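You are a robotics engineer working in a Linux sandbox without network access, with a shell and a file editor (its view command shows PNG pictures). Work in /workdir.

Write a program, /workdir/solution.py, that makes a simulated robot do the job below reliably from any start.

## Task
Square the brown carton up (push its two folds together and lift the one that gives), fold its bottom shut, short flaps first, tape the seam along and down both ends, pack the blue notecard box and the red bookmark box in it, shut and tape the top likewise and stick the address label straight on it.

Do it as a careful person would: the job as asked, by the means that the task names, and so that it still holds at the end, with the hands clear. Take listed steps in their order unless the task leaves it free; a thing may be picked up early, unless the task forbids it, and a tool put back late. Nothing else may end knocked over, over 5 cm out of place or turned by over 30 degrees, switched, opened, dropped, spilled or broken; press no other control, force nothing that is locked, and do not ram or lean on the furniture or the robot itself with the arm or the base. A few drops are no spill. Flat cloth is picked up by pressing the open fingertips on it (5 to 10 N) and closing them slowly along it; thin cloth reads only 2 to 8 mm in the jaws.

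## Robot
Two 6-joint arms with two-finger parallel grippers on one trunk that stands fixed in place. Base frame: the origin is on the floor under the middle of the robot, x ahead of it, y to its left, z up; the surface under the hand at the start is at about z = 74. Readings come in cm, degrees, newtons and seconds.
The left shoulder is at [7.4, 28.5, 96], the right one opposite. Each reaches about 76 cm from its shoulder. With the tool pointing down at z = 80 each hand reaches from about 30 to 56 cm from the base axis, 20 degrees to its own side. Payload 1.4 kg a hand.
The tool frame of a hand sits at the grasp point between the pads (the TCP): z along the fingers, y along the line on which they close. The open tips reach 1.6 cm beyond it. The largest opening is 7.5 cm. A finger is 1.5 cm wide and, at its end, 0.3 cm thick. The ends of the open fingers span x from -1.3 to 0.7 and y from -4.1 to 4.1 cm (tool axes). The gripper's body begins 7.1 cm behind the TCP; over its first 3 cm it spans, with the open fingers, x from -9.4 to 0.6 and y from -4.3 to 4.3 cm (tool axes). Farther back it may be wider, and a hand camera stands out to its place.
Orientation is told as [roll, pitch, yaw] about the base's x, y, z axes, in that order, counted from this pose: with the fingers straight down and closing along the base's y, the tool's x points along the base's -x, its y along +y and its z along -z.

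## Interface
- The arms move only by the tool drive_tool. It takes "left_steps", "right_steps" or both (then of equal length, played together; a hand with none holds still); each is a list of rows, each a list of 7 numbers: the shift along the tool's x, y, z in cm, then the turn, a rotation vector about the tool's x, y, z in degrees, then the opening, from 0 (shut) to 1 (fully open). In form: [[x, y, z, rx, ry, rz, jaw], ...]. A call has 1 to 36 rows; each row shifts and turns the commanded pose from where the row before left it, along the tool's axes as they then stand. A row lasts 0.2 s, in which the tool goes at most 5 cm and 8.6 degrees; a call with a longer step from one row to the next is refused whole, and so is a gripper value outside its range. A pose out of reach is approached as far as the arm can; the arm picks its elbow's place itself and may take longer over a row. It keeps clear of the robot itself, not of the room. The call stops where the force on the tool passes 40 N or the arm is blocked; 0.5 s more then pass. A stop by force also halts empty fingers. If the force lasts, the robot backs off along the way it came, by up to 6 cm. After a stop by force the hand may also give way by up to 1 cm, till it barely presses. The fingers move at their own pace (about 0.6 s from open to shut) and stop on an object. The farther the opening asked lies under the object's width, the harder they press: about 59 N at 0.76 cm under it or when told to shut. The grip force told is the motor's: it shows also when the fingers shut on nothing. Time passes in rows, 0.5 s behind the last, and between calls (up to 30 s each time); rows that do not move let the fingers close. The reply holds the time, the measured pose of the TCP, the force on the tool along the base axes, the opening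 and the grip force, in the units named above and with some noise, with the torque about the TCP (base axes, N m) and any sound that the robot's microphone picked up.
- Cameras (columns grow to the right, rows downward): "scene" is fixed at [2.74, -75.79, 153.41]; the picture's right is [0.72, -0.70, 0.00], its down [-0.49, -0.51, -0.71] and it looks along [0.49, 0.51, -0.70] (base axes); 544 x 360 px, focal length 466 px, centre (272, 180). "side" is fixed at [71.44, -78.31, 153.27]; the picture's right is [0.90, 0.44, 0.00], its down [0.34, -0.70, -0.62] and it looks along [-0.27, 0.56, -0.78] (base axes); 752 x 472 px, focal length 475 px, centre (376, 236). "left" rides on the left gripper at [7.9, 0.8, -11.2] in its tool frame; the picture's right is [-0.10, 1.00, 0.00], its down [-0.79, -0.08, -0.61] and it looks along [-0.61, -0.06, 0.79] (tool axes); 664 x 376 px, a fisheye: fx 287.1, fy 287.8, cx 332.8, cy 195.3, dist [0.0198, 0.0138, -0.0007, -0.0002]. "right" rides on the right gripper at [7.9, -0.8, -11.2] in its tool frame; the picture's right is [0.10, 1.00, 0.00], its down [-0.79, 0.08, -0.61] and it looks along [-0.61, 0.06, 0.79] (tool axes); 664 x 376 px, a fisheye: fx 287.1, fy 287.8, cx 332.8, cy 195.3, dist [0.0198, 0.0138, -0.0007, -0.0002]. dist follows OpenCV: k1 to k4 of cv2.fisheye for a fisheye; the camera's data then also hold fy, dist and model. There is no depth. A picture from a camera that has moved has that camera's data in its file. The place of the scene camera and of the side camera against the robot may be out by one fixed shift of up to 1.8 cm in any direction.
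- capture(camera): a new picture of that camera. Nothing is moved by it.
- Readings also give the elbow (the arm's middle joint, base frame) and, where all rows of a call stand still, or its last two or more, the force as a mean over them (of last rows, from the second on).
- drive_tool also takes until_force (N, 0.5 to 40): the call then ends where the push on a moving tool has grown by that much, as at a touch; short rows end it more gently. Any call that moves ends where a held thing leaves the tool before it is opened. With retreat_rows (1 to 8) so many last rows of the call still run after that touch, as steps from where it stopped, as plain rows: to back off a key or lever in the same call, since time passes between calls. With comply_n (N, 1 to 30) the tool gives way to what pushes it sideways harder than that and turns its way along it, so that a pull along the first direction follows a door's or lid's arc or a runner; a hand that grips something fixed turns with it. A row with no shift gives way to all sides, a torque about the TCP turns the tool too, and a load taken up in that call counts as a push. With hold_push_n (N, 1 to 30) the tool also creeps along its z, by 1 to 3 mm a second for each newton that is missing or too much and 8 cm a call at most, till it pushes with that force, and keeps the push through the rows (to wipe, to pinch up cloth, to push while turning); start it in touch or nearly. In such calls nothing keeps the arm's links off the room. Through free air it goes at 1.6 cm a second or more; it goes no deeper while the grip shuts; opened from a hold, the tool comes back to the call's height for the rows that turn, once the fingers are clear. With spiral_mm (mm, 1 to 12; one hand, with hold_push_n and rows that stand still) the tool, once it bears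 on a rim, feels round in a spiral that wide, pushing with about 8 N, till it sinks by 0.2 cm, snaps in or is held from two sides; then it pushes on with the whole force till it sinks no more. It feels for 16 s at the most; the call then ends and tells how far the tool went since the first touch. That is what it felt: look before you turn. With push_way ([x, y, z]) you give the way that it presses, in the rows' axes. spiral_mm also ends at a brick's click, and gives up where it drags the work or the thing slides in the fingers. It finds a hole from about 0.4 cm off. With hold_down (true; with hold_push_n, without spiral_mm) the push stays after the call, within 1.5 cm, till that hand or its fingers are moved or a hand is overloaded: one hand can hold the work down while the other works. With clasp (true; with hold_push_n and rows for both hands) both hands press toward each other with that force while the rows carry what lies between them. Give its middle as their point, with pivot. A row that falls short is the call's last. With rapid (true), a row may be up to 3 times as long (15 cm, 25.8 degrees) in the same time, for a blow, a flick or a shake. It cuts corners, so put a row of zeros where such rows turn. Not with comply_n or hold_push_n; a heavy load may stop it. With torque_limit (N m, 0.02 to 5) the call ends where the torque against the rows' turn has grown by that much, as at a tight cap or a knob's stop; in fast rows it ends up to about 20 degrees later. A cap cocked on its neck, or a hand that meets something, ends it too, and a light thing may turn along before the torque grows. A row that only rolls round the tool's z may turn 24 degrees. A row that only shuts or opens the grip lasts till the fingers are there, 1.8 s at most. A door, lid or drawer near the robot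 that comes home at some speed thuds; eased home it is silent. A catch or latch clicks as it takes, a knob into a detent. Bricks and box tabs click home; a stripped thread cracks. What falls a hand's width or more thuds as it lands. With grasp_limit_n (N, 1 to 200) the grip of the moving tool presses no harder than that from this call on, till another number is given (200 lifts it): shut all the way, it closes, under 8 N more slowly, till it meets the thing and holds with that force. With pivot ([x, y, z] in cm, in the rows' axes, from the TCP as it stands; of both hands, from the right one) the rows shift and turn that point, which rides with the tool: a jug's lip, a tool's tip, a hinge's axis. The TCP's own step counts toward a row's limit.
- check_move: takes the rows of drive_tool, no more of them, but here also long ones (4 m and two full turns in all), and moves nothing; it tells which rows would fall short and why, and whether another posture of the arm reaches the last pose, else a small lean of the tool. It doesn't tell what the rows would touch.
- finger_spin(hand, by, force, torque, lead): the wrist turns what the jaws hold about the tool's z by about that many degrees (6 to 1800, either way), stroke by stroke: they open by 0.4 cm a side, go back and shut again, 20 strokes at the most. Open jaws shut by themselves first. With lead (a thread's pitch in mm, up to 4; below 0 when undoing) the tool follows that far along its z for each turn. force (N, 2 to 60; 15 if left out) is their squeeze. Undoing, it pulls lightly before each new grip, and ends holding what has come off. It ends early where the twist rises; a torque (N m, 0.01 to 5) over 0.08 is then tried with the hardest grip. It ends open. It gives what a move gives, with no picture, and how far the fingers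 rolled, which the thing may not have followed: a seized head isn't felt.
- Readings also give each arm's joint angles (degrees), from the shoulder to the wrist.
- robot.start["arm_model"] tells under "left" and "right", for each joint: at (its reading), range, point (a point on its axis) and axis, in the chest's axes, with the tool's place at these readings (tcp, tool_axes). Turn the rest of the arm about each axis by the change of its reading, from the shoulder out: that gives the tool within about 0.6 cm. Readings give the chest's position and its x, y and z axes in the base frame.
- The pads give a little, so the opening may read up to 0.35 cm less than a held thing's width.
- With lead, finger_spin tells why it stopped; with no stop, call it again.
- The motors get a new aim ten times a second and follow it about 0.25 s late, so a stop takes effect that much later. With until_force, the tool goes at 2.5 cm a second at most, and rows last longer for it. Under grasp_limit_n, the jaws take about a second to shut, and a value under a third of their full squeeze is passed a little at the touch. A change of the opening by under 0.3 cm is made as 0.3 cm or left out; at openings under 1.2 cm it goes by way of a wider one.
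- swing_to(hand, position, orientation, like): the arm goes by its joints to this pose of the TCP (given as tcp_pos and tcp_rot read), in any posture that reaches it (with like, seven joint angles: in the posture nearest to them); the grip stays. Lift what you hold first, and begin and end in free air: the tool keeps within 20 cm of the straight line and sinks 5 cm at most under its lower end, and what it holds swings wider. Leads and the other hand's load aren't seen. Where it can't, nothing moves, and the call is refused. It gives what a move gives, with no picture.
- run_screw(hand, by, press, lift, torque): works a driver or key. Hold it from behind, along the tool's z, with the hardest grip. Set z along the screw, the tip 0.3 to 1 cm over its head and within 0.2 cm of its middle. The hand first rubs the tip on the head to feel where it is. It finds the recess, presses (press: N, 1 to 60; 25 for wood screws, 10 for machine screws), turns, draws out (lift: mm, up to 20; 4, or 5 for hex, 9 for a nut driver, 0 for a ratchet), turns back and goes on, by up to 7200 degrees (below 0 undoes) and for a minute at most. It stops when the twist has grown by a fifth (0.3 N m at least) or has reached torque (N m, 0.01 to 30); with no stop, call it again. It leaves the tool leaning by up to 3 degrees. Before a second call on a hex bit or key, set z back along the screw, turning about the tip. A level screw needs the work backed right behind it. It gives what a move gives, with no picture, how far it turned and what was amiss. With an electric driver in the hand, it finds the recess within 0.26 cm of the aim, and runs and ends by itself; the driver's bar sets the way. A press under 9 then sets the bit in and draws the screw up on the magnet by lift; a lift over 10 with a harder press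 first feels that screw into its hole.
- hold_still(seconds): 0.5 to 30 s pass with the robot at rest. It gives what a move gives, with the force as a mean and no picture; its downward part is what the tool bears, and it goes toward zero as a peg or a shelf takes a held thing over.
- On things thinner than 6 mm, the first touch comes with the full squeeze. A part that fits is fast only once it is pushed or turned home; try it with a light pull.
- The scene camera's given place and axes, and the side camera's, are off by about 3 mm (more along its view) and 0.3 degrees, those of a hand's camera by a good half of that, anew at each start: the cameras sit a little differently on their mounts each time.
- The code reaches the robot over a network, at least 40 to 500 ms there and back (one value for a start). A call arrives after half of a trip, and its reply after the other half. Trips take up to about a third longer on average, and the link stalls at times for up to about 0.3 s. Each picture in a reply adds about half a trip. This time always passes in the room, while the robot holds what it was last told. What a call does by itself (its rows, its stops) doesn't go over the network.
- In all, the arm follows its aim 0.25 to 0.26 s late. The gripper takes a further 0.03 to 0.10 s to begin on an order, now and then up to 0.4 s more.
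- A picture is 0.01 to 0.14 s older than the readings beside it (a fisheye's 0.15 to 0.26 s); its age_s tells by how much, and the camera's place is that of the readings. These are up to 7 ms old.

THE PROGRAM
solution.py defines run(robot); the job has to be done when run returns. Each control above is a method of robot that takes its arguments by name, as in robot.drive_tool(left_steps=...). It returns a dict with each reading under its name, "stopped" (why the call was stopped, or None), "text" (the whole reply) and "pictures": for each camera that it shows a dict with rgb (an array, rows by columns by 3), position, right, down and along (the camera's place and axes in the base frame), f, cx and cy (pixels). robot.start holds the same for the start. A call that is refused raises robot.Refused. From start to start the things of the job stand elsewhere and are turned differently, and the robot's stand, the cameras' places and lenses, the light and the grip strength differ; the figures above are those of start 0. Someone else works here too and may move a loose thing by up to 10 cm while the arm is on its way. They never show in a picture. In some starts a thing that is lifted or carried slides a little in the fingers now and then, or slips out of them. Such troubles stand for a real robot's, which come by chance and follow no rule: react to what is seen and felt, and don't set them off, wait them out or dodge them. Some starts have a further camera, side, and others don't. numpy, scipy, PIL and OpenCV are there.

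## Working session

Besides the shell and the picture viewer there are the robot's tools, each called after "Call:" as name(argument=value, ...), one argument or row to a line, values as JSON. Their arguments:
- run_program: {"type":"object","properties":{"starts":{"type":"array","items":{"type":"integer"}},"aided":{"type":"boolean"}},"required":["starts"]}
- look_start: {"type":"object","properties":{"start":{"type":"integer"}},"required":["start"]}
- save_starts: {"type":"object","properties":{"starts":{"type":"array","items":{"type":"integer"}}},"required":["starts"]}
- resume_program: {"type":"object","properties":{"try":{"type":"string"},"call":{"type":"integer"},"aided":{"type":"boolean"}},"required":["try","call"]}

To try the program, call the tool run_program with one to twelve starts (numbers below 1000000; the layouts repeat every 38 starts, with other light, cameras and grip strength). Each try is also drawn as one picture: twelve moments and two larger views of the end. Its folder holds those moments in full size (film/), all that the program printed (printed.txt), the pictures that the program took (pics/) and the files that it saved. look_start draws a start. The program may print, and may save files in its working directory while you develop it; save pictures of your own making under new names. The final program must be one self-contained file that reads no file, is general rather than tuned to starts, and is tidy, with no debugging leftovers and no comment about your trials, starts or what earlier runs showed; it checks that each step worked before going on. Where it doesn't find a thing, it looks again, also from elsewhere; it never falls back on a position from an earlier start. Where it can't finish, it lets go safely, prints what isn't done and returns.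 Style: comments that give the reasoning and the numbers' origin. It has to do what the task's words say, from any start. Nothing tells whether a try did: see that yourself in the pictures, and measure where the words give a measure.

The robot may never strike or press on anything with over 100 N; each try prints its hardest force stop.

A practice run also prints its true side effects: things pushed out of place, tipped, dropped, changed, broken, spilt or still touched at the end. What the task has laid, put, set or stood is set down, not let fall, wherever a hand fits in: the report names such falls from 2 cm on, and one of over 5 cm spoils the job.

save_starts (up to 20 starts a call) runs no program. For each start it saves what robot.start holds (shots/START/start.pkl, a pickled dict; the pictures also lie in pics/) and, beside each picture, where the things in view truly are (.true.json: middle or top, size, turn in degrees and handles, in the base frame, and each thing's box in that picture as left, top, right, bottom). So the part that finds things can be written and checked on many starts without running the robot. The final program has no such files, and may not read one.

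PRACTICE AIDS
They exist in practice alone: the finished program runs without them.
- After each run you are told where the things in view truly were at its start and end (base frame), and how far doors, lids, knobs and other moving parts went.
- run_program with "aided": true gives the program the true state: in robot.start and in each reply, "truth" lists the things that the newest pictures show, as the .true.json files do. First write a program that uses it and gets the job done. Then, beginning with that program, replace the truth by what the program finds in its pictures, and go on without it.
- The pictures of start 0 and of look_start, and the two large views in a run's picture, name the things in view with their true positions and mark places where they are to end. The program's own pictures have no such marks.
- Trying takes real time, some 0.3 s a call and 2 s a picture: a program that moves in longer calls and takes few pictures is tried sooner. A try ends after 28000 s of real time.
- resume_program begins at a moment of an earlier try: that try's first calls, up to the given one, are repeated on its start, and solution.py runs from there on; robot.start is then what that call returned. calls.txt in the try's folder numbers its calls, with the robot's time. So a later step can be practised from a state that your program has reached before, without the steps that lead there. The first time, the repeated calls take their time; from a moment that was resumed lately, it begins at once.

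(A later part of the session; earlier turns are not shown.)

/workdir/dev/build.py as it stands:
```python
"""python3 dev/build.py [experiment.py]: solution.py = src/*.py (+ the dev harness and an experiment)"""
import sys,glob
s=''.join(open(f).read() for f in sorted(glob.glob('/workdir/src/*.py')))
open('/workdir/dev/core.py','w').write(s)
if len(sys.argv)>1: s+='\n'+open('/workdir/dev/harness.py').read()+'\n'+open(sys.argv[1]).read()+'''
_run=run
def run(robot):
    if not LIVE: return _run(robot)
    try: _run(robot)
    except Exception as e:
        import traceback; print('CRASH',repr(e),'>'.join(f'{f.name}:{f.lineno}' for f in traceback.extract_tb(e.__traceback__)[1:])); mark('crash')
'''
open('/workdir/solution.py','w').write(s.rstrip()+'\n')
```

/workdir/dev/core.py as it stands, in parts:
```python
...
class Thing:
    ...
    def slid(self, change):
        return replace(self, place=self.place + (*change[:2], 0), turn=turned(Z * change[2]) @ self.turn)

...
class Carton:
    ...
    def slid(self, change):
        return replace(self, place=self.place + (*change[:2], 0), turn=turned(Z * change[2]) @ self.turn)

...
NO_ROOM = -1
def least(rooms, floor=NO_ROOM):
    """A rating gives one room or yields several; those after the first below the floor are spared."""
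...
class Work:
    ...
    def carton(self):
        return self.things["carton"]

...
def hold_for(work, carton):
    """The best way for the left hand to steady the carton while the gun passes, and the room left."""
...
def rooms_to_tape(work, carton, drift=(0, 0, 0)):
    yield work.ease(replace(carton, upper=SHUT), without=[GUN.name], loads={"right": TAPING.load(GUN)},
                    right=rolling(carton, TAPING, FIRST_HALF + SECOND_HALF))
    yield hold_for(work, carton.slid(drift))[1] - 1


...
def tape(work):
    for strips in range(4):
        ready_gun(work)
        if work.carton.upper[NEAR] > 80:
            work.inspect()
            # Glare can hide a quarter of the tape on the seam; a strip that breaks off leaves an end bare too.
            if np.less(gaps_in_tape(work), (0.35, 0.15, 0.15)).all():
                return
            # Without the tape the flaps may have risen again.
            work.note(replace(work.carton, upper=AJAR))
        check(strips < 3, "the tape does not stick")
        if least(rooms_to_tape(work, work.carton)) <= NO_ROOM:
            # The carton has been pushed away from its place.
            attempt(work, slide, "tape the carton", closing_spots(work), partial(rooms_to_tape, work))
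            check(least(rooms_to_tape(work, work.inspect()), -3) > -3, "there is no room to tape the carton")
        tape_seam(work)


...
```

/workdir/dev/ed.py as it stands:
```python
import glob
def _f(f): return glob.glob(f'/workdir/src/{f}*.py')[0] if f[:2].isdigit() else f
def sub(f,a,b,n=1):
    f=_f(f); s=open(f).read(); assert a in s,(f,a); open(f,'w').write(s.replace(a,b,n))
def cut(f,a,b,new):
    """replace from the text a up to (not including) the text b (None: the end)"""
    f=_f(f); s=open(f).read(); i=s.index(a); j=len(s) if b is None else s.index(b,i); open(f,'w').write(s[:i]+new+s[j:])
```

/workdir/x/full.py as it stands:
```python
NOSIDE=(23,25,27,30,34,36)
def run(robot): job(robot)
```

```bash
cd /workdir; pgrep -f mock.py | wc -l; cat /tmp/m0.txt /tmp/m1.txt | wc -l; cat /tmp/all.txt | cut -c1-230
```

```text
0
38
0 ok 395c 47s close the@38,-14,133=1.9#8/9s close the@42,-20,124=1.1#8/10s
1 ok 356c 81s close the@39,-12,130=1.9#8/41s close the@45,-14,135=1.9#8/19s
2 ok 348c 73s close the@38,-8,135=1.9#8/34s close the@44,-14,130=1.9#8/20s
3 ok 375c 63s close the@39,-12,130=1.9#8/29s close the@43,-22,127=1.6#8/17s
4 ok 367c 77s close the@38,-8,135=1.9#8/32s close the@45,-14,133=1.9#8/25s
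5 ok 365c 71s close the@42,-9,135=1.6#7/24s close the@45,-13,135=1.9#8/28s
6 ok 366c 69s close the@41,-15,130=1.5#7/26s close the@46,-12,135=1.9#8/25s
7 ok 375c 71s close the@38,-12,135=1.9#8/29s close the@44,-21,127=1.9#8/13s
8 ok 364c 80s close the@38,-8,135=1.9#8/34s close the@44,-16,133=1.8#8/27s
9 ok 374c 75s close the@41,-15,130=1.5#7/28s close the@46,-12,135=1.9#8/28s
10 ok 364c 66s close the@42,-9,135=1.4#7/24s close the@45,-16,133=1.9#8/25s > #17 carry blue by travel -0.1 lb47-label@0:-0.1 lb47-red boo@6:1.4
11 ok 364c 69s close the@42,-9,135=1.4#7/25s close the@45,-14,135=1.9#8/29s
12 ok 367c 53s close the@46,-18,124=0.1#8/14s close the@47,-9,135=1.8#8/20s
13 ok 378c 51s close the@38,-12,135=1.9#8/15s close the@44,-16,135=1.4#8/11s
14 ok 364c 69s close the@42,-9,135=1.4#7/25s close the@45,-14,135=1.9#8/30s
15 ok 361c 72s close the@41,-15,130=1.5#7/28s close the@46,-12,135=1.9#8/28s
16 ok 379c 64s close the@39,-12,130=1.9#8/33s close the@43,-22,127=1.6#8/15s
17 ok 364c 80s close the@37,-8,135=1.9#8/35s close the@45,-14,133=1.9#8/24s
18 ok 364c 67s close the@42,-9,135=1.4#7/24s close the@45,-14,135=1.9#8/27s > #17 carry blue by travel 0.2 lb46-label f@9:0.2 lb46-label@7:0.7
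19 ok 366c 66s close the@42,-9,135=1.4#7/23s close the@45,-14,135=1.9#8/29s
20 ok 387c 65s close the@42,-9,135=1.4#7/22s close the@45,-12,135=1.8#8/27s
21 ok 368c 55s close the@46,-18,124=0.1#8/14s close the@47,-9,135=1.8#8/20s
22 ok 371c 74s close the@38,-8,135=1.9#8/33s close the@45,-14,133=1.9#8/24s > #27 carry blue by travel -0.7 lb47-label@8:-0.7 lb47-label f@10:0.8
23 ok 365c 68s close the@42,-9,135=1.4#7/24s close the@45,-14,135=1.9#8/28s
24 ok 383c 54s close the@46,-18,124=0.1#8/13s close the@47,-14,130=1.6#8/20s
25 ok 379c 47s close the@46,-18,124=0.1#8/12s close the@46,-20,127=1.4#0/14s > #27 carry blue by travel -0.2 lb44-label@5:-0.2 lb44-label f@7:-0.1
26 ok 365c 72s close the@38,-8,135=1.9#8/30s close the@44,-18,130=1.9#8/20s
27 ok 381c 62s close the@38,-8,135=1.9#8/22s close the@44,-20,130=1.6#8/14s
28 ok 374c 47s close the@38,-11,135=1.9#8/13s close the@44,-15,135=1.4#8/11s > #17 carry blue by travel -0.1 lb47-label@5:-0.1 lb47-label f@7:0.6
29 ok 396c 56s drag the =0.9/0s square th=0.8/0s raise the@38,-22,97=0.6#2/1s close the@36,-16,130=1.8#8/18s close the@42,-17,127=1.2#8/10s
30 ok 376c 64s close the@42,-9,135=1.4#7/24s close the@45,-14,135=1.9#8/27s
31 ok 377c 56s close the@46,-18,124=0.1#8/14s close the@47,-9,135=1.8#8/20s
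32 ok 374c 30s bring_fla@39,-18,100=1.4#5/3s bring_fla@39,-18,100=1.4#5/2s close the@45,-18,124=0.1#8/6s pack the @38,-4,91=1.4#0/0s close the@45,-18,127=1.1#8/5s
33 ok 361c 64s close the@42,-9,135=1.4#7/23s close the@45,-16,133=1.9#8/26s
34 ok 364c 67s close the@42,-9,135=1.4#7/23s close the@45,-14,135=1.9#8/25s
35 ok 364c 63s close the@42,-9,135=1.4#7/22s close the@45,-16,133=1.9#8/23s > #17 carry blue by travel -0.2 lb47-label@6:-0.2 lb46-red boo@7:1.4
36 ok 374c 69s close the@38,-8,135=1.9#8/31s close the@44,-19,130=1.9#8/19s
37 ok 367c 79s close the@39,-12,130=1.9#8/41s close the@45,-14,133=1.9#8/20s
```

```bash
cd /workdir && PYTHONPATH=dev python3 - <<'E'
from ed import *
sub('90','yield hold_for(work, carton.slid(drift))[1] - 1','yield hold_for(work, carton.slid(drift))[1] - 0.5')
sub('90','if least(rooms_to_tape(work, work.carton)) <= NO_ROOM:','if least(rooms_to_tape(work, work.carton)) < -0.4:')
E
echo 'NOSIDE=(25,35,12,36,10,21)
def run(robot): job(robot)' > x/full.py; python3 dev/build.py x/full.py && (python3 -u dev/mock.py 24 10 2 36 > /tmp/m0.txt & python3 -u dev/mock.py 25 35 37 5 > /tmp/m1.txt; wait); cat /tmp/m0.txt /tmp/m1.txt | cut -c1-250
```

```text
24 ok 383c 3685r 136p 48s close the@46,-18,124=0.5#7/12s close the@47,-14,130=2.1#8/14s
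10 ok 362c 3561r 128p 36s close the@41,-19,124=1.7#8/21s > #17 carry blue by travel -0.1 lb47-label@0:-0.1 lb47-red boo@6:1.4
2 ok 347c 3449r 119p 20s
36 ok 375c 3613r 134p 23s
25 ok 379c 3742r 133p 46s close the@46,-18,124=0.5#7/11s close the@46,-19,124=1.8#8/14s > #27 carry blue by travel -0.2 lb44-label@5:-0.2 lb44-label f@7:-0.1
35 ok 363c 3564r 128p 38s close the@41,-19,124=1.7#8/19s > #17 carry blue by travel -0.2 lb47-label@6:-0.2 lb46-red boo@7:1.4
37 ok 365c 3571r 128p 23s
5 ok 362c 3544r 128p 40s close the@41,-19,124=1.7#8/24s
```

Call:
run_program(
  starts=[24,25,35,10,12,32,36,21,31,5,0,29],
  aided=true,
)

```text
start 24: the program ran to its end; ended at 1455 s after 679 calls; force stops 0; side effects: none; picture: runs/101_start24/film.png
truly, at the start (base frame, cm): brown carton middle [52.9, -19.2, 74.2], turned -117.0 degrees; blue notecard box middle [45.2, 3.4, 75.6], turned -96.0 degrees; brown carton inside top [49.1, -17.2, 81.6], turned -117.0 degrees; red bookmark box middle [50.1, 14.2, 75.3], turned -59.0 degrees; address label middle [63.3, 8.1, 81.5], turned -117.0 degrees; brown carton back bottom flap middle [38.7, -28.2, 75.1], turned to 0.0 degrees (shut 90.0, open 0.0); brown carton front bottom flap middle [45.3, -15.3, 74.2], turned to 0.0 degrees (shut 90.0, open 0.0); brown carton left bottom flap middle [47.2, -12.5, 74.8], turned to 0.0 degrees (shut 90.0, open 0.0); brown carton right bottom flap middle [37.5, -31.2, 74.4], turned to -0.0 degrees (shut 90.0, open 0.0); brown carton back wall middle [46.3, -32.0, 75.1], turned to 178.0 degrees (shut 90.0, open 0.0); brown carton left wall middle [54.4, -16.3, 74.8], turned to 2.0 degrees (shut 90.0, open 0.0); brown carton right wall middle [44.8, -35.0, 74.4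], turned to 2.0 degrees (shut 90.0, open 0.0); brown carton back top flap middle [53.8, -35.9, 75.1], turned to 0.0 degrees (shut 90.0, open 0.0); brown carton front top flap middle [60.4, -23.0, 74.2], turned to 0.0 degrees (shut 90.0, open 0.0); brown carton left top flap middle [61.6, -20.0, 74.8], turned to 0.0 degrees (shut 90.0, open 0.0); brown carton right top flap middle [52.0, -38.7, 74.4], turned to -0.0 degrees (shut 90.0, open 0.0)
truly, at the end (base frame, cm): brown carton middle [53.0, -10.9, 79.0], turned -50.0 degrees; address label middle [44.5, -17.8, 84.0], turned -141.0 degrees; brown carton back wall middle [41.8, -20.7, 79.0], turned to 91.7 degrees (shut 90.0, open 0.0); brown carton back top flap middle [44.7, -18.4, 83.8], turned to 90.3 degrees (shut 90.0, open 0.0); brown carton left top flap middle [43.0, -10.4, 83.4], turned to 89.9 degrees (shut 90.0, open 0.0); brown carton right top flap middle [51.8, -21.3, 83.4], turned to 89.9 degrees (shut 90.0, open 0.0); brown carton left wall middle [40.5, -7.6, 79.0], turned to 88.3 degrees (shut 90.0, open 0.0); brown carton right wall middle [54.3, -24.0, 79.0], turned to 88.3 degrees (shut 90.0, open 0.0); brown carton front top flap middle [50.1, -13.3, 83.8], turned to 90.2 degrees (shut 90.0, open 0.0)
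truly, parts that move: brown carton back bottom flap turns from 90 (shut) to 0 (open) degrees: 0 at the start, -14.3 to 90.3 on the way, 90 at the end; brown carton front bottom flap turns from 90 (shut) to 0 (open) degrees: 0 at the start, -1 to 90.3 on the way, 90 at the end; brown carton left bottom flap turns from 90 (shut) to 0 (open) degrees: 0 at the start, -18.2 to 142.4 on the way, 89.7 at the end; brown carton right bottom flap turns from 90 (shut) to 0 (open) degrees: -0 at the start, -1.1 to 148.1 on the way, 89.7 at the end; brown carton back wall turns from 90 (shut) to 0 (open) degrees: 178 at the start, 78.8 to 178 on the way, 91.7 at the end; brown carton left wall turns from 90 (shut) to 0 (open) degrees: 2 at the start, 2 to 101.2 on the way, 88.3 at the end; brown carton right wall turns from 90 (shut) to 0 (open) degrees: 2 at the start, 2 to 101.2 on the way, 88.3 at the end; brown carton back top flap turns from 90 (shut) to 0 (open) degrees: 0 at the start, -1.2 to 90.3 on the way, 90.3 at the end

start 25: the program ran to its end; ended at 760 s after 336 calls; force stops 0; side effects: none; picture: runs/101_start25/film.png
truly, at the start (base frame, cm): brown carton middle [51.7, -23.9, 74.2], turned -73.0 degrees; blue notecard box middle [42.7, -3.3, 75.6], turned 128.0 degrees; brown carton inside top [47.7, -25.1, 81.6], turned -73.0 degrees; red bookmark box middle [42.5, 15.9, 75.3], turned 171.0 degrees; address label middle [56.7, 7.4, 81.5], turned -66.0 degrees; brown carton left bottom flap middle [43.0, -23.1, 74.8], turned to 0.0 degrees (shut 90.0, open 0.0); brown carton front bottom flap middle [43.6, -26.4, 74.2], turned to 0.0 degrees (shut 90.0, open 0.0); brown carton left wall middle [50.8, -20.8, 74.8], turned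 to 2.0 degrees (shut 90.0, open 0.0); teal stream sample card middle [55.1, 63.2, 75.7], turned -89.0 degrees; brown carton back bottom flap middle [47.7, -40.3, 75.1], turned to 0.0 degrees (shut 90.0, open 0.0); brown carton left top flap middle [58.6, -18.5, 74.8], turned to 0.0 degrees (shut 90.0, open 0.0); brown carton front top flap middle [59.9, -21.5, 74.2], turned to 0.0 degrees (shut 90.0, open 0.0); brown carton back wall middle [55.9, -37.8, 75.1], turned to 178.0 degrees (shut 90.0, open 0.0); pink blossom sample card middle [55.1, 71.0, 75.7], turned -90.0 degrees
truly, at the end (base frame, cm): brown carton middle [39.3, -22.2, 86.1], turned -45.0 degrees; blue notecard box middle [51.6, 22.0, 75.6], turned 173.0 degrees; brown carton inside top [44.6, -17.0, 90.4], turned -45.0 degrees; red bookmark box middle [42.6, 19.1, 75.3], turned 170.0 degrees; address label middle [56.7, 7.4, 81.5], turned -66.0 degrees; brown carton front bottom flap middle [42.0, -19.6, 90.9], turned to 90.3 degrees (shut 90.0, open 0.0); brown carton front top flap middle [39.4, -22.2, 77.6], turned to 0.6 degrees (shut 90.0, open 0.0); brown carton left bottom flap middle [39.8, -12.4, 90.6], turned to 90.0 degrees (shut 90.0, open 0.0); brown carton left wall middle [37.3, -9.6, 86.1], turned to 87.3 degrees (shut 90.0, open 0.0); brown carton back bottom flap middle [47.7, -14.8, 90.9], turned to 90.3 degrees (shut 90.0, open 0.0); brown carton right wall middle [52.4, -24.8, 86.1], turned to 87.3 degrees (shut 90.0, open 0.0); brown carton left top flap middle [37.3, -9.7, 78.0], turned to 0.4 degrees (shut 90.0, open 0.0); red tape gun middle [48.5, -58.0, 76.9], turned 29.0 degrees; brown carton right top flap middle [52.4, -24.8, 78.0], turned to 0.0 degrees (shut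 90.0, open 0.0)
truly, parts that move: brown carton left bottom flap turns from 90 (shut) to 0 (open) degrees: 0 at the start, -29 to 141.6 on the way, 90 at the end; brown carton front bottom flap turns from 90 (shut) to 0 (open) degrees: 0 at the start, -0.9 to 90.3 on the way, 90.3 at the end; brown carton left wall turns from 90 (shut) to 0 (open) degrees: 2 at the start, 2 to 101.4 on the way, 87.3 at the end; brown carton back bottom flap turns from 90 (shut) to 0 (open) degrees: 0 at the start, -14.7 to 90.3 on the way, 90.3 at the end; brown carton left top flap turns from 90 (shut) to 0 (open) degrees: 0 at the start, 0 to 0.4 on the way, 0.4 at the end; brown carton front top flap turns from 90 (shut) to 0 (open) degrees: 0 at the start, -0.5 to 2.5 on the way, 0.6 at the end; brown carton back wall turns from 90 (shut) to 0 (open) degrees: 178 at the start, 78.6 to 178 on the way, 92.7 at the end; brown carton back top flap turns from 90 (shut) to 0 (open) degrees: 0 at the start, -0.7 to 2.2 on the way, 0 at the end

start 35: the program ran to its end; ended at 1245 s after 588 calls; force stops 0; side effects: none; picture: runs/101_start35/film.png
truly, at the start (base frame, cm): blue notecard box middle [39.6, -0.6, 75.6], turned 44.0 degrees; brown carton inside top [46.0, -17.7, 81.6], turned -114.0 degrees; red bookmark box middle [40.4, 15.6, 75.3], turned -74.0 degrees; address label middle [54.9, 9.3, 81.5], turned -119.0 degrees; brown carton front bottom flap middle [42.1, -15.9, 74.2], turned to 0.0 degrees (shut 90.0, open 0.0); brown carton left bottom flap middle [43.8, -13.1, 74.8], turned to 0.0 degrees (shut 90.0, open 0.0); brown carton back bottom flap middle [36.1, -29.1, 75.1], turned to 0.0 degrees (shut 90.0, open 0.0); brown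 carton right bottom flap middle [35.1, -32.3, 74.4], turned to -0.0 degrees (shut 90.0, open 0.0); brown carton left wall middle [51.2, -16.5, 74.8], turned to 2.0 degrees (shut 90.0, open 0.0); brown carton back wall middle [43.8, -32.6, 75.1], turned to 178.0 degrees (shut 90.0, open 0.0); brown carton right wall middle [42.5, -35.6, 74.4], turned to 2.0 degrees (shut 90.0, open 0.0); brown carton left top flap middle [58.6, -19.8, 74.8], turned to 0.0 degrees (shut 90.0, open 0.0); brown carton front top flap middle [57.6, -23.0, 74.2], turned to 0.0 degrees (shut 90.0, open 0.0); brown carton back top flap middle [51.6, -36.2, 75.1], turned to 0.0 degrees (shut 90.0, open 0.0); label feeder middle [58.0, 7.6, 77.7], turned -119.0 degrees; brown carton right top flap middle [49.9, -39.0, 74.4], turned to -0.0 degrees (shut 90.0, open 0.0)
truly, at the end (base frame, cm): brown carton middle [49.4, -13.1, 79.0], turned -49.0 degrees; blue notecard box middle [41.4, -20.6, 76.3], turned 39.0 degrees; brown carton inside top [43.8, -17.9, 74.8], turned -49.0 degrees; red bookmark box middle [46.7, -16.3, 76.0], turned -140.0 degrees; address label middle [41.1, -20.5, 84.0], turned -140.0 degrees; brown carton back wall middle [38.4, -23.0, 79.0], turned to 91.4 degrees (shut 90.0, open 0.0); brown carton back top flap middle [41.2, -20.6, 83.8], turned to 90.3 degrees (shut 90.0, open 0.0); brown carton left top flap middle [39.4, -12.7, 83.4], turned to 90.0 degrees (shut 90.0, open 0.0); brown carton back bottom flap middle [41.2, -20.6, 74.2], turned to 90.0 degrees (shut 90.0, open 0.0); brown carton right top flap middle [48.4, -23.4, 83.4], turned to 90.0 degrees (shut 90.0, open 0.0); brown carton left wall middle [36.9, -10.0, 79.0], turned to 88.6 degrees (shut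 90.0, open 0.0); brown carton right wall middle [50.9, -26.1, 79.0], turned to 88.6 degrees (shut 90.0, open 0.0); brown carton front top flap middle [46.6, -15.5, 83.8], turned to 90.3 degrees (shut 90.0, open 0.0); brown carton left bottom flap middle [39.4, -12.7, 74.5], turned to 89.7 degrees (shut 90.0, open 0.0)
truly, parts that move: brown carton front bottom flap turns from 90 (shut) to 0 (open) degrees: 0 at the start, -0.9 to 90.3 on the way, 90 at the end; brown carton left bottom flap turns from 90 (shut) to 0 (open) degrees: 0 at the start, -17.9 to 141.7 on the way, 89.7 at the end; brown carton back bottom flap turns from 90 (shut) to 0 (open) degrees: 0 at the start, -30.7 to 90.3 on the way, 90 at the end; brown carton right bottom flap turns from 90 (shut) to 0 (open) degrees: -0 at the start, -0.3 to 145.4 on the way, 89.7 at the end; brown carton left wall turns from 90 (shut) to 0 (open) degrees: 2 at the start, 2 to 100.7 on the way, 88.6 at the end; brown carton back wall turns from 90 (shut) to 0 (open) degrees: 178 at the start, 79.3 to 178 on the way, 91.4 at the end; brown carton right wall turns from 90 (shut) to 0 (open) degrees: 2 at the start, 2 to 100.7 on the way, 88.6 at the end; brown carton left top flap turns from 90 (shut) to 0 (open) degrees: 0 at the start, -18.4 to 142.9 on the way, 90 at the end

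start 10: the program ran to its end; ended at 1346 s after 622 calls; force stops 0; side effects: none; picture: runs/101_start10/film.png
truly, at the start (base frame, cm): brown carton middle [50.7, -16.5, 74.2], turned -105.0 degrees; blue notecard box middle [47.1, 4.5, 75.6], turned 78.0 degrees; brown carton inside top [46.6, -15.5, 81.6], turned -105.0 degrees; red bookmark box middle [47.5, 20.5, 75.3], turned 161.0 degrees; address label middle [56.7, 9.0, 81.5], turned -90.0 degrees; brown carton front bottom flap middle [42.5, -14.3, 74.2], turned to 0.0 degrees (shut 90.0, open 0.0); brown carton left bottom flap middle [43.7, -11.3, 74.8], turned to 0.0 degrees (shut 90.0, open 0.0); brown carton back bottom flap middle [38.7, -28.3, 75.1], turned to 0.0 degrees (shut 90.0, open 0.0); teal stream sample card middle [50.1, 68.2, 75.7], turned -89.0 degrees; brown carton right bottom flap middle [38.3, -31.6, 74.4], turned to -0.0 degrees (shut 90.0, open 0.0); brown carton left wall middle [51.5, -13.4, 74.8], turned to 2.0 degrees (shut 90.0, open 0.0); brown carton back wall middle [46.9, -30.5, 75.1], turned to 178.0 degrees (shut 90.0, open 0.0); brown carton right wall middle [46.1, -33.7, 74.4], turned to 2.0 degrees (shut 90.0, open 0.0); pink blossom sample card middle [50.1, 76.0, 75.7], turned -90.0 degrees; brown carton left top flap middle [59.4, -15.5, 74.8], turned to 0.0 degrees (shut 90.0, open 0.0); brown carton front top flap middle [58.9, -18.7, 74.2], turned to 0.0 degrees (shut 90.0, open 0.0)
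truly, at the end (base frame, cm): brown carton middle [47.8, -12.7, 79.0], turned -49.0 degrees; blue notecard box middle [39.6, -20.4, 76.3], turned 40.0 degrees; brown carton inside top [42.2, -17.6, 74.8], turned -49.0 degrees; red bookmark box middle [45.2, -16.4, 76.0], turned 42.0 degrees; address label middle [39.4, -20.2, 84.0], turned -139.0 degrees; brown carton back wall middle [36.8, -22.8, 79.0], turned to 91.8 degrees (shut 90.0, open 0.0); brown carton back top flap middle [39.6, -20.3, 83.8], turned to 90.2 degrees (shut 90.0, open 0.0); brown carton right top flap middle [46.8, -23.1, 83.4], turned to 89.9 degrees (shut 90.0, open 0.0); brown carton left top flap middle [37.8, -12.4, 83.4], turned to 89.9 degrees (shut 90.0, open 0.0); brown carton back bottom flap middle [39.6, -20.3, 74.2], turned to 90.0 degrees (shut 90.0, open 0.0); brown carton left wall middle [35.3, -9.7, 79.0], turned to 88.2 degrees (shut 90.0, open 0.0); brown carton right wall middle [49.3, -25.8, 79.0], turned to 88.2 degrees (shut 90.0, open 0.0); brown carton front top flap middle [45.0, -15.1, 83.8], turned to 90.2 degrees (shut 90.0, open 0.0); brown carton right bottom flap middle [46.8, -23.1, 74.5], turned to 89.7 degrees (shut 90.0, open 0.0); brown carton left bottom flap middle [37.8, -12.4, 74.5], turned to 89.7 degrees (shut 90.0, open 0.0); red tape gun middle [49.5, -52.8, 76.9], turned 10.0 degrees
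truly, parts that move: brown carton front bottom flap turns from 90 (shut) to 0 (open) degrees: 0 at the start, -0.8 to 90.3 on the way, 90 at the end; brown carton left bottom flap turns from 90 (shut) to 0 (open) degrees: 0 at the start, -18.3 to 142.5 on the way, 89.7 at the end; brown carton back bottom flap turns from 90 (shut) to 0 (open) degrees: 0 at the start, -15.8 to 90.3 on the way, 90 at the end; brown carton right bottom flap turns from 90 (shut) to 0 (open) degrees: -0 at the start, -1 to 146.8 on the way, 89.7 at the end; brown carton left wall turns from 90 (shut) to 0 (open) degrees: 2 at the start, 2 to 101.3 on the way, 88.2 at the end; brown carton back wall turns from 90 (shut) to 0 (open) degrees: 178 at the start, 78.7 to 178 on the way, 91.8 at the end; brown carton right wall turns from 90 (shut) to 0 (open) degrees: 2 at the start, 2 to 101.3 on the way, 88.2 at the end; brown carton left top flap turns from 90 (shut) to 0 (open) degrees: 0 at the start, -18.6 to 142.7 on the way, 89.9 at the end

start 12: the program ran to its end; ended at 1305 s after 589 calls; force stops 0; side effects: none; picture: runs/101_start12/film.png
truly, at the start (base frame, cm): brown carton middle [50.4, -13.4, 74.2], turned -80.0 degrees; blue notecard box middle [43.4, 7.5, 75.6], turned -165.0 degrees; brown carton inside top [46.3, -14.1, 81.6], turned -80.0 degrees; red bookmark box middle [48.6, 22.7, 75.3], turned 41.0 degrees; address label middle [67.6, 11.2, 81.5], turned -121.0 degrees; brown carton left bottom flap middle [41.9, -11.5, 74.8], turned to 0.0 degrees (shut 90.0, open 0.0); brown carton front bottom flap middle [42.0, -14.8, 74.2], turned to 0.0 degrees (shut 90.0, open 0.0); brown carton left wall middle [49.9, -10.1, 74.8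], turned to 2.0 degrees (shut 90.0, open 0.0); brown carton back bottom flap middle [44.4, -29.1, 75.1], turned to 0.0 degrees (shut 90.0, open 0.0); brown carton back wall middle [52.8, -27.6, 75.1], turned to 178.0 degrees (shut 90.0, open 0.0); teal stream sample card middle [55.1, 68.2, 75.7], turned -89.0 degrees; brown carton left top flap middle [57.9, -8.8, 74.8], turned to 0.0 degrees (shut 90.0, open 0.0); brown carton front top flap middle [58.8, -11.9, 74.2], turned to 0.0 degrees (shut 90.0, open 0.0); pink blossom sample card middle [55.1, 76.0, 75.7], turned -90.0 degrees; brown carton back top flap middle [61.2, -26.2, 75.1], turned to 0.0 degrees (shut 90.0, open 0.0); purple vine sample card middle [55.1, 83.8, 75.7], turned -91.0 degrees
truly, at the end (base frame, cm): brown carton middle [51.3, -9.7, 79.0], turned -49.0 degrees; blue notecard box middle [43.4, -17.8, 76.3], turned 38.0 degrees; brown carton inside top [45.7, -14.6, 74.8], turned -49.0 degrees; red bookmark box middle [48.7, -13.3, 76.0], turned 41.0 degrees; address label middle [43.1, -17.2, 84.0], turned -139.0 degrees; brown carton back wall middle [40.4, -19.8, 79.0], turned to 91.9 degrees (shut 90.0, open 0.0); brown carton back top flap middle [43.2, -17.4, 83.8], turned to 90.3 degrees (shut 90.0, open 0.0); brown carton back bottom flap middle [43.2, -17.4, 74.2], turned to 90.0 degrees (shut 90.0, open 0.0); brown carton right top flap middle [50.3, -20.1, 83.4], turned to 90.0 degrees (shut 90.0, open 0.0); brown carton left top flap middle [41.4, -9.4, 83.4], turned to 90.0 degrees (shut 90.0, open 0.0)
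truly, parts that move: brown carton left bottom flap turns from 90 (shut) to 0 (open) degrees: 0 at the start, -18 to 141.9 on the way, 89.7 at the end; brown carton front bottom flap turns from 90 (shut) to 0 (open) degrees: 0 at the start, -0.8 to 90.3 on the way, 90 at the end; brown carton left wall turns from 90 (shut) to 0 (open) degrees: 2 at the start, 2 to 103.6 on the way, 88.1 at the end; brown carton back bottom flap turns from 90 (shut) to 0 (open) degrees: 0 at the start, -13 to 90.3 on the way, 90 at the end; brown carton back wall turns from 90 (shut) to 0 (open) degrees: 178 at the start, 76.4 to 178 on the way, 91.9 at the end; brown carton left top flap turns from 90 (shut) to 0 (open) degrees: 0 at the start, -9 to 139.6 on the way, 90 at the end; brown carton front top flap turns from 90 (shut) to 0 (open) degrees: 0 at the start, -15.2 to 90.3 on the way, 90.3 at the end; brown carton back top flap turns from 90 (shut) to 0 (open) degrees: 0 at the start, -0.8 to 90.3 on the way, 90.3 at the end

start 32: the program ran to its end; ended at 863 s after 399 calls; force stops 0; side effects: none; picture: runs/101_start32/film.png
truly, at the start (base frame, cm): brown carton middle [45.9, -22.7, 74.2], turned -74.0 degrees; blue notecard box middle [42.7, 4.0, 75.6], turned -77.0 degrees; brown carton inside top [41.9, -23.9, 81.6], turned -74.0 degrees; red bookmark box middle [47.7, 20.8, 75.3], turned -60.0 degrees; address label middle [53.1, -1.1, 81.5], turned -94.0 degrees; brown carton left bottom flap middle [37.2, -21.8, 74.8], turned to 0.0 degrees (shut 90.0, open 0.0); brown carton front bottom flap middle [37.7, -25.0, 74.2], turned to 0.0 degrees (shut 90.0, open 0.0); brown carton left wall middle [45.1, -19.6, 74.8], turned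 to 2.0 degrees (shut 90.0, open 0.0); brown carton back bottom flap middle [41.6, -39.0, 75.1], turned to 0.0 degrees (shut 90.0, open 0.0); brown carton left top flap middle [52.9, -17.4, 74.8], turned to 0.0 degrees (shut 90.0, open 0.0); brown carton front top flap middle [54.1, -20.5, 74.2], turned to 0.0 degrees (shut 90.0, open 0.0); brown carton back wall middle [49.8, -36.7, 75.1], turned to 178.0 degrees (shut 90.0, open 0.0); brown carton right bottom flap middle [42.9, -42.0, 74.4], turned to -0.0 degrees (shut 90.0, open 0.0); brown carton back top flap middle [58.0, -34.4, 75.1], turned to 0.0 degrees (shut 90.0, open 0.0); label feeder middle [56.6, -1.3, 77.7], turned -94.0 degrees
truly, at the end (base frame, cm): brown carton middle [39.8, -19.9, 86.1], turned -42.0 degrees; blue notecard box middle [42.8, 30.8, 75.6], turned -78.0 degrees; brown carton inside top [44.7, -14.3, 90.4], turned -42.0 degrees; red bookmark box middle [47.7, 20.8, 75.3], turned -60.0 degrees; address label middle [56.2, 4.1, 81.5], turned -105.0 degrees; brown carton front bottom flap middle [41.4, -18.0, 93.7], turned to 41.6 degrees (shut 90.0, open 0.0); brown carton front top flap middle [39.8, -19.9, 77.6], turned to 0.0 degrees (shut 90.0, open 0.0); brown carton left bottom flap middle [39.7, -10.0, 90.7], turned to 88.5 degrees (shut 90.0, open 0.0); brown carton left wall middle [37.0, -7.4, 86.1], turned to 87.3 degrees (shut 90.0, open 0.0); brown carton right bottom flap middle [50.3, -19.1, 90.7], turned to 88.5 degrees (shut 90.0, open 0.0); brown carton right wall middle [52.9, -21.7, 86.1], turned to 87.3 degrees (shut 90.0, open 0.0); brown carton left top flap middle [37.0, -7.4, 78.0], turned to -0.8 degrees (shut 90.0, open 0.0); brown carton back bottom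 flap middle [48.5, -11.1, 93.7], turned to 42.5 degrees (shut 90.0, open 0.0); red tape gun middle [49.0, -57.6, 76.9], turned 30.0 degrees
truly, parts that move: brown carton left bottom flap turns from 90 (shut) to 0 (open) degrees: 0 at the start, -28.2 to 142.5 on the way, 88.5 at the end; brown carton front bottom flap turns from 90 (shut) to 0 (open) degrees: 0 at the start, -1.1 to 90.3 on the way, 41.6 at the end; brown carton left wall turns from 90 (shut) to 0 (open) degrees: 2 at the start, 2 to 99.7 on the way, 87.3 at the end; brown carton back bottom flap turns from 90 (shut) to 0 (open) degrees: 0 at the start, -28.7 to 89.1 on the way, 42.5 at the end; brown carton left top flap turns from 90 (shut) to 0 (open) degrees: 0 at the start, -1.1 to 0.9 on the way, -0.8 at the end; brown carton front top flap turns from 90 (shut) to 0 (open) degrees: 0 at the start, -0.6 to 2.3 on the way, 0 at the end; brown carton back wall turns from 90 (shut) to 0 (open) degrees: 178 at the start, 80.3 to 178 on the way, 92.7 at the end; brown carton right bottom flap turns from 90 (shut) to 0 (open) degrees: -0 at the start, -0.4 to 146.8 on the way, 88.5 at the end

start 36: the program ran to its end; ended at 1519 s after 625 calls; force stops 0; side effects: none; picture: runs/101_start36/film.png
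truly, at the start (base frame, cm): brown carton middle [43.4, -23.0, 74.2], turned -125.0 degrees; blue notecard box middle [35.3, -0.5, 75.6], turned -100.0 degrees; brown carton inside top [40.0, -20.6, 81.6], turned -125.0 degrees; red bookmark box middle [36.5, 14.8, 75.3], turned -111.0 degrees; address label middle [54.1, 6.8, 81.5], turned -63.0 degrees; brown carton front bottom flap middle [36.4, -18.1, 74.2], turned to 0.0 degrees (shut 90.0, open 0.0); brown carton back bottom flap middle [28.2, -30.1, 75.1], turned to 0.0 degrees (shut 90.0, open 0.0); brown carton left bottom flap middle [38.6, -15.7, 74.8], turned to 0.0 degrees (shut 90.0, open 0.0); brown carton right bottom flap middle [26.7, -33.0, 74.4], turned to -0.0 degrees (shut 90.0, open 0.0); brown carton back wall middle [35.2, -34.9, 75.1], turned to 178.0 degrees (shut 90.0, open 0.0); brown carton left wall middle [45.3, -20.3, 74.8], turned to 2.0 degrees (shut 90.0, open 0.0); teal stream sample card middle [45.1, 63.2, 75.7], turned -89.0 degrees; brown carton left top flap middle [52.0, -24.9, 74.8], turned to 0.0 degrees (shut 90.0, open 0.0); brown carton front top flap middle [50.5, -27.8, 74.2], turned to 0.0 degrees (shut 90.0, open 0.0); brown carton back top flap middle [42.2, -39.7, 75.1], turned to 0.0 degrees (shut 90.0, open 0.0); pink blossom sample card middle [45.1, 71.0, 75.7], turned -90.0 degrees
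truly, at the end (base frame, cm): brown carton middle [48.2, -12.9, 79.0], turned -49.0 degrees; blue notecard box middle [40.3, -20.8, 76.3], turned -142.0 degrees; brown carton inside top [42.6, -17.8, 74.8], turned -49.0 degrees; address label middle [39.7, -20.4, 84.0], turned -139.0 degrees; brown carton back wall middle [37.3, -23.0, 79.0], turned to 91.7 degrees (shut 90.0, open 0.0); brown carton back top flap middle [40.1, -20.6, 83.8], turned to 90.2 degrees (shut 90.0, open 0.0); brown carton left top flap middle [38.2, -12.6, 83.4], turned to 89.9 degrees (shut 90.0, open 0.0); brown carton right top flap middle [47.3, -23.2, 83.4], turned to 89.9 degrees (shut 90.0, open 0.0); brown carton back bottom flap middle [40.1, -20.5, 74.2], turned to 90.0 degrees (shut 90.0, open 0.0); brown carton left wall middle [35.7, -9.9, 79.0], turned to 88.3 degrees (shut 90.0, open 0.0); brown carton front top flap middle [45.4, -15.3, 83.8], turned to 90.2 degrees (shut 90.0, open 0.0); red tape gun middle [44.7, -57.6, 76.9], turned 10.0 degrees; brown carton right wall middle [49.8, -26.0, 79.0], turned to 88.3 degrees (shut 90.0, open 0.0); brown carton left bottom flap middle [38.2, -12.6, 74.5], turned to 89.7 degrees (shut 90.0, open 0.0); teal stream sample card middle [45.1, 63.2, 75.7], turned -89.0 degrees
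truly, parts that move: brown carton front bottom flap turns from 90 (shut) to 0 (open) degrees: 0 at the start, -0.3 to 90.3 on the way, 90 at the end; brown carton back bottom flap turns from 90 (shut) to 0 (open) degrees: 0 at the start, -29.9 to 90.3 on the way, 90 at the end; brown carton left bottom flap turns from 90 (shut) to 0 (open) degrees: 0 at the start, -18.7 to 142.2 on the way, 89.7 at the end; brown carton right bottom flap turns from 90 (shut) to 0 (open) degrees: -0 at the start, -1.2 to 145.2 on the way, 89.7 at the end; brown carton back wall turns from 90 (shut) to 0 (open) degrees: 178 at the start, 77.9 to 178 on the way, 91.7 at the end; brown carton left wall turns from 90 (shut) to 0 (open) degrees: 2 at the start, 2 to 102.1 on the way, 88.3 at the end; brown carton left top flap turns from 90 (shut) to 0 (open) degrees: 0 at the start, -18.5 to 139.7 on the way, 89.9 at the end; brown carton front top flap turns from 90 (shut) to 0 (open) degrees: 0 at the start, -15.7 to 90.3 on the way, 90.2 at the end

start 21: the program ran to its end; ended at 889 s after 399 calls; force stops 0; side effects: none; picture: runs/101_start21/film.png
truly, at the start (base frame, cm): brown carton middle [46.4, -8.5, 74.2], turned -83.0 degrees; blue notecard box middle [51.0, 19.8, 75.6], turned 103.0 degrees; brown carton inside top [42.2, -9.0, 81.6], turned -83.0 degrees; red bookmark box middle [39.8, 17.4, 75.3], turned -173.0 degrees; address label middle [67.8, 4.6, 81.5], turned -98.0 degrees; brown carton front bottom flap middle [38.0, -9.6, 74.2], turned to 0.0 degrees (shut 90.0, open 0.0); brown carton left bottom flap middle [37.9, -6.3, 74.8], turned to 0.0 degrees (shut 90.0, open 0.0); brown carton back bottom flap middle [39.8,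 -24.0, 75.1], turned to 0.0 degrees (shut 90.0, open 0.0); brown carton right bottom flap middle [40.6, -27.1, 74.4], turned to -0.0 degrees (shut 90.0, open 0.0); brown carton left wall middle [46.0, -5.3, 74.8], turned to 2.0 degrees (shut 90.0, open 0.0); brown carton back wall middle [48.3, -22.9, 75.1], turned to 178.0 degrees (shut 90.0, open 0.0); brown carton right wall middle [48.7, -26.1, 74.4], turned to 2.0 degrees (shut 90.0, open 0.0); brown carton left top flap middle [54.0, -4.2, 74.8], turned to 0.0 degrees (shut 90.0, open 0.0); brown carton front top flap middle [54.9, -7.4, 74.2], turned to 0.0 degrees (shut 90.0, open 0.0); brown carton back top flap middle [56.7, -21.8, 75.1], turned to 0.0 degrees (shut 90.0, open 0.0); brown carton right top flap middle [56.7, -25.1, 74.4], turned to -0.0 degrees (shut 90.0, open 0.0)
truly, at the end (base frame, cm): brown carton middle [33.3, -14.2, 86.1], turned -59.0 degrees; blue notecard box middle [51.0, 19.8, 75.6], turned 103.0 degrees; brown carton inside top [39.7, -10.5, 90.4], turned -59.0 degrees; red bookmark box middle [39.5, 18.6, 75.3], turned -173.0 degrees; address label middle [67.8, 4.6, 81.5], turned -98.0 degrees; brown carton front bottom flap middle [36.5, -12.4, 90.9], turned to 90.3 degrees (shut 90.0, open 0.0); brown carton front top flap middle [33.3, -14.2, 77.6], turned to 0.5 degrees (shut 90.0, open 0.0); brown carton right bottom flap middle [43.6, -16.7, 90.6], turned to 90.0 degrees (shut 90.0, open 0.0); brown carton right wall middle [45.3, -19.9, 86.1], turned to 87.3 degrees (shut 90.0, open 0.0); brown carton right top flap middle [45.3, -19.9, 78.0], turned to 0.8 degrees (shut 90.0, open 0.0); brown carton left bottom flap middle [36.2, -4.8, 90.6], turned to 90.0 degrees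 (shut 90.0, open 0.0); brown carton back bottom flap middle [43.3, -9.1, 90.9], turned to 90.3 degrees (shut 90.0, open 0.0); brown carton left wall middle [34.5, -1.5, 86.1], turned to 87.3 degrees (shut 90.0, open 0.0)
truly, parts that move: brown carton front bottom flap turns from 90 (shut) to 0 (open) degrees: 0 at the start, -0.8 to 90.3 on the way, 90.3 at the end; brown carton left bottom flap turns from 90 (shut) to 0 (open) degrees: 0 at the start, -18 to 143.5 on the way, 90 at the end; brown carton back bottom flap turns from 90 (shut) to 0 (open) degrees: 0 at the start, -11.6 to 90.3 on the way, 90.3 at the end; brown carton right bottom flap turns from 90 (shut) to 0 (open) degrees: -0 at the start, -1.4 to 145.4 on the way, 90 at the end; brown carton left wall turns from 90 (shut) to 0 (open) degrees: 2 at the start, 2 to 102.7 on the way, 87.3 at the end; brown carton back wall turns from 90 (shut) to 0 (open) degrees: 178 at the start, 77.3 to 178 on the way, 92.7 at the end; brown carton right wall turns from 90 (shut) to 0 (open) degrees: 2 at the start, 2 to 102.7 on the way, 87.3 at the end; brown carton left top flap turns from 90 (shut) to 0 (open) degrees: 0 at the start, 0 to 0.1 on the way, 0.1 at the end

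start 31: the program ran to its end; ended at 1440 s after 647 calls; force stops 0; side effects: none; picture: runs/101_start31/film.png
truly, at the start (base frame, cm): brown carton middle [44.6, -18.2, 74.2], turned -70.0 degrees; blue notecard box middle [56.3, 5.1, 75.6], turned 132.0 degrees; brown carton inside top [40.7, -19.6, 81.6], turned -70.0 degrees; red bookmark box middle [47.9, 22.4, 75.3], turned -119.0 degrees; address label middle [67.5, 1.8, 81.5], turned -74.0 degrees; brown carton left bottom flap middle [35.9, -17.8, 74.8], turned to 0.0 degrees (shut 90.0, open 0.0); brown carton front bottom flap middle [36.6, -21.0, 74.2], turned to 0.0 degrees (shut 90.0, open 0.0); brown carton left wall middle [43.5, -15.1, 74.8], turned to 2.0 degrees (shut 90.0, open 0.0); brown carton left top flap middle [51.2, -12.3, 74.8], turned to 0.0 degrees (shut 90.0, open 0.0); brown carton back bottom flap middle [41.5, -34.7, 75.1], turned to 0.0 degrees (shut 90.0, open 0.0); brown carton front top flap middle [52.6, -15.3, 74.2], turned to 0.0 degrees (shut 90.0, open 0.0); brown carton back wall middle [49.5, -31.8, 75.1], turned to 178.0 degrees (shut 90.0, open 0.0); brown carton right wall middle [50.6, -34.9, 74.4], turned to 2.0 degrees (shut 90.0, open 0.0); brown carton back top flap middle [57.5, -28.9, 75.1], turned to 0.0 degrees (shut 90.0, open 0.0); label feeder middle [70.8, 2.7, 77.7], turned -74.0 degrees
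truly, at the end (base frame, cm): brown carton middle [51.5, -10.8, 79.0], turned -48.0 degrees; address label middle [43.1, -18.4, 84.0], turned -138.0 degrees; brown carton back wall middle [40.7, -21.0, 79.0], turned to 91.6 degrees (shut 90.0, open 0.0); brown carton back top flap middle [43.4, -18.5, 83.8], turned to 90.2 degrees (shut 90.0, open 0.0); brown carton left top flap middle [41.5, -10.6, 83.4], turned to 89.9 degrees (shut 90.0, open 0.0); brown carton back bottom flap middle [43.4, -18.5, 74.2], turned to 90.0 degrees (shut 90.0, open 0.0); brown carton right top flap middle [50.7, -21.2, 83.4], turned to 89.9 degrees (shut 90.0, open 0.0); brown carton left wall middle [39.0, -7.9, 79.0], turned to 88.4 degrees (shut 90.0, open 0.0); brown carton front top flap middle [48.8, -13.2, 83.8], turned to 90.2 degrees (shut 90.0, open 0.0); brown carton right wall middle [53.2, -23.9, 79.0], turned to 88.4 degrees (shut 90.0, open 0.0)
truly, parts that move: brown carton left bottom flap turns from 90 (shut) to 0 (open) degrees: 0 at the start, -18 to 144.8 on the way, 89.7 at the end; brown carton front bottom flap turns from 90 (shut) to 0 (open) degrees: 0 at the start, -0.8 to 90.3 on the way, 90 at the end; brown carton left wall turns from 90 (shut) to 0 (open) degrees: 2 at the start, 2 to 101.1 on the way, 88.4 at the end; brown carton left top flap turns from 90 (shut) to 0 (open) degrees: 0 at the start, -18.2 to 140.6 on the way, 89.9 at the end; brown carton back bottom flap turns from 90 (shut) to 0 (open) degrees: 0 at the start, -12.2 to 90.3 on the way, 90 at the end; brown carton front top flap turns from 90 (shut) to 0 (open) degrees: 0 at the start, -15.9 to 90.3 on the way, 90.2 at the end; brown carton back wall turns from 90 (shut) to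 0 (open) degrees: 178 at the start, 78.9 to 178 on the way, 91.6 at the end; brown carton right wall turns from 90 (shut) to 0 (open) degrees: 2 at the start, 2 to 101.1 on the way, 88.4 at the end

start 5: the program ran to its end; ended at 1333 s after 619 calls; force stops 0; side effects: none; picture: runs/101_start5/film.png
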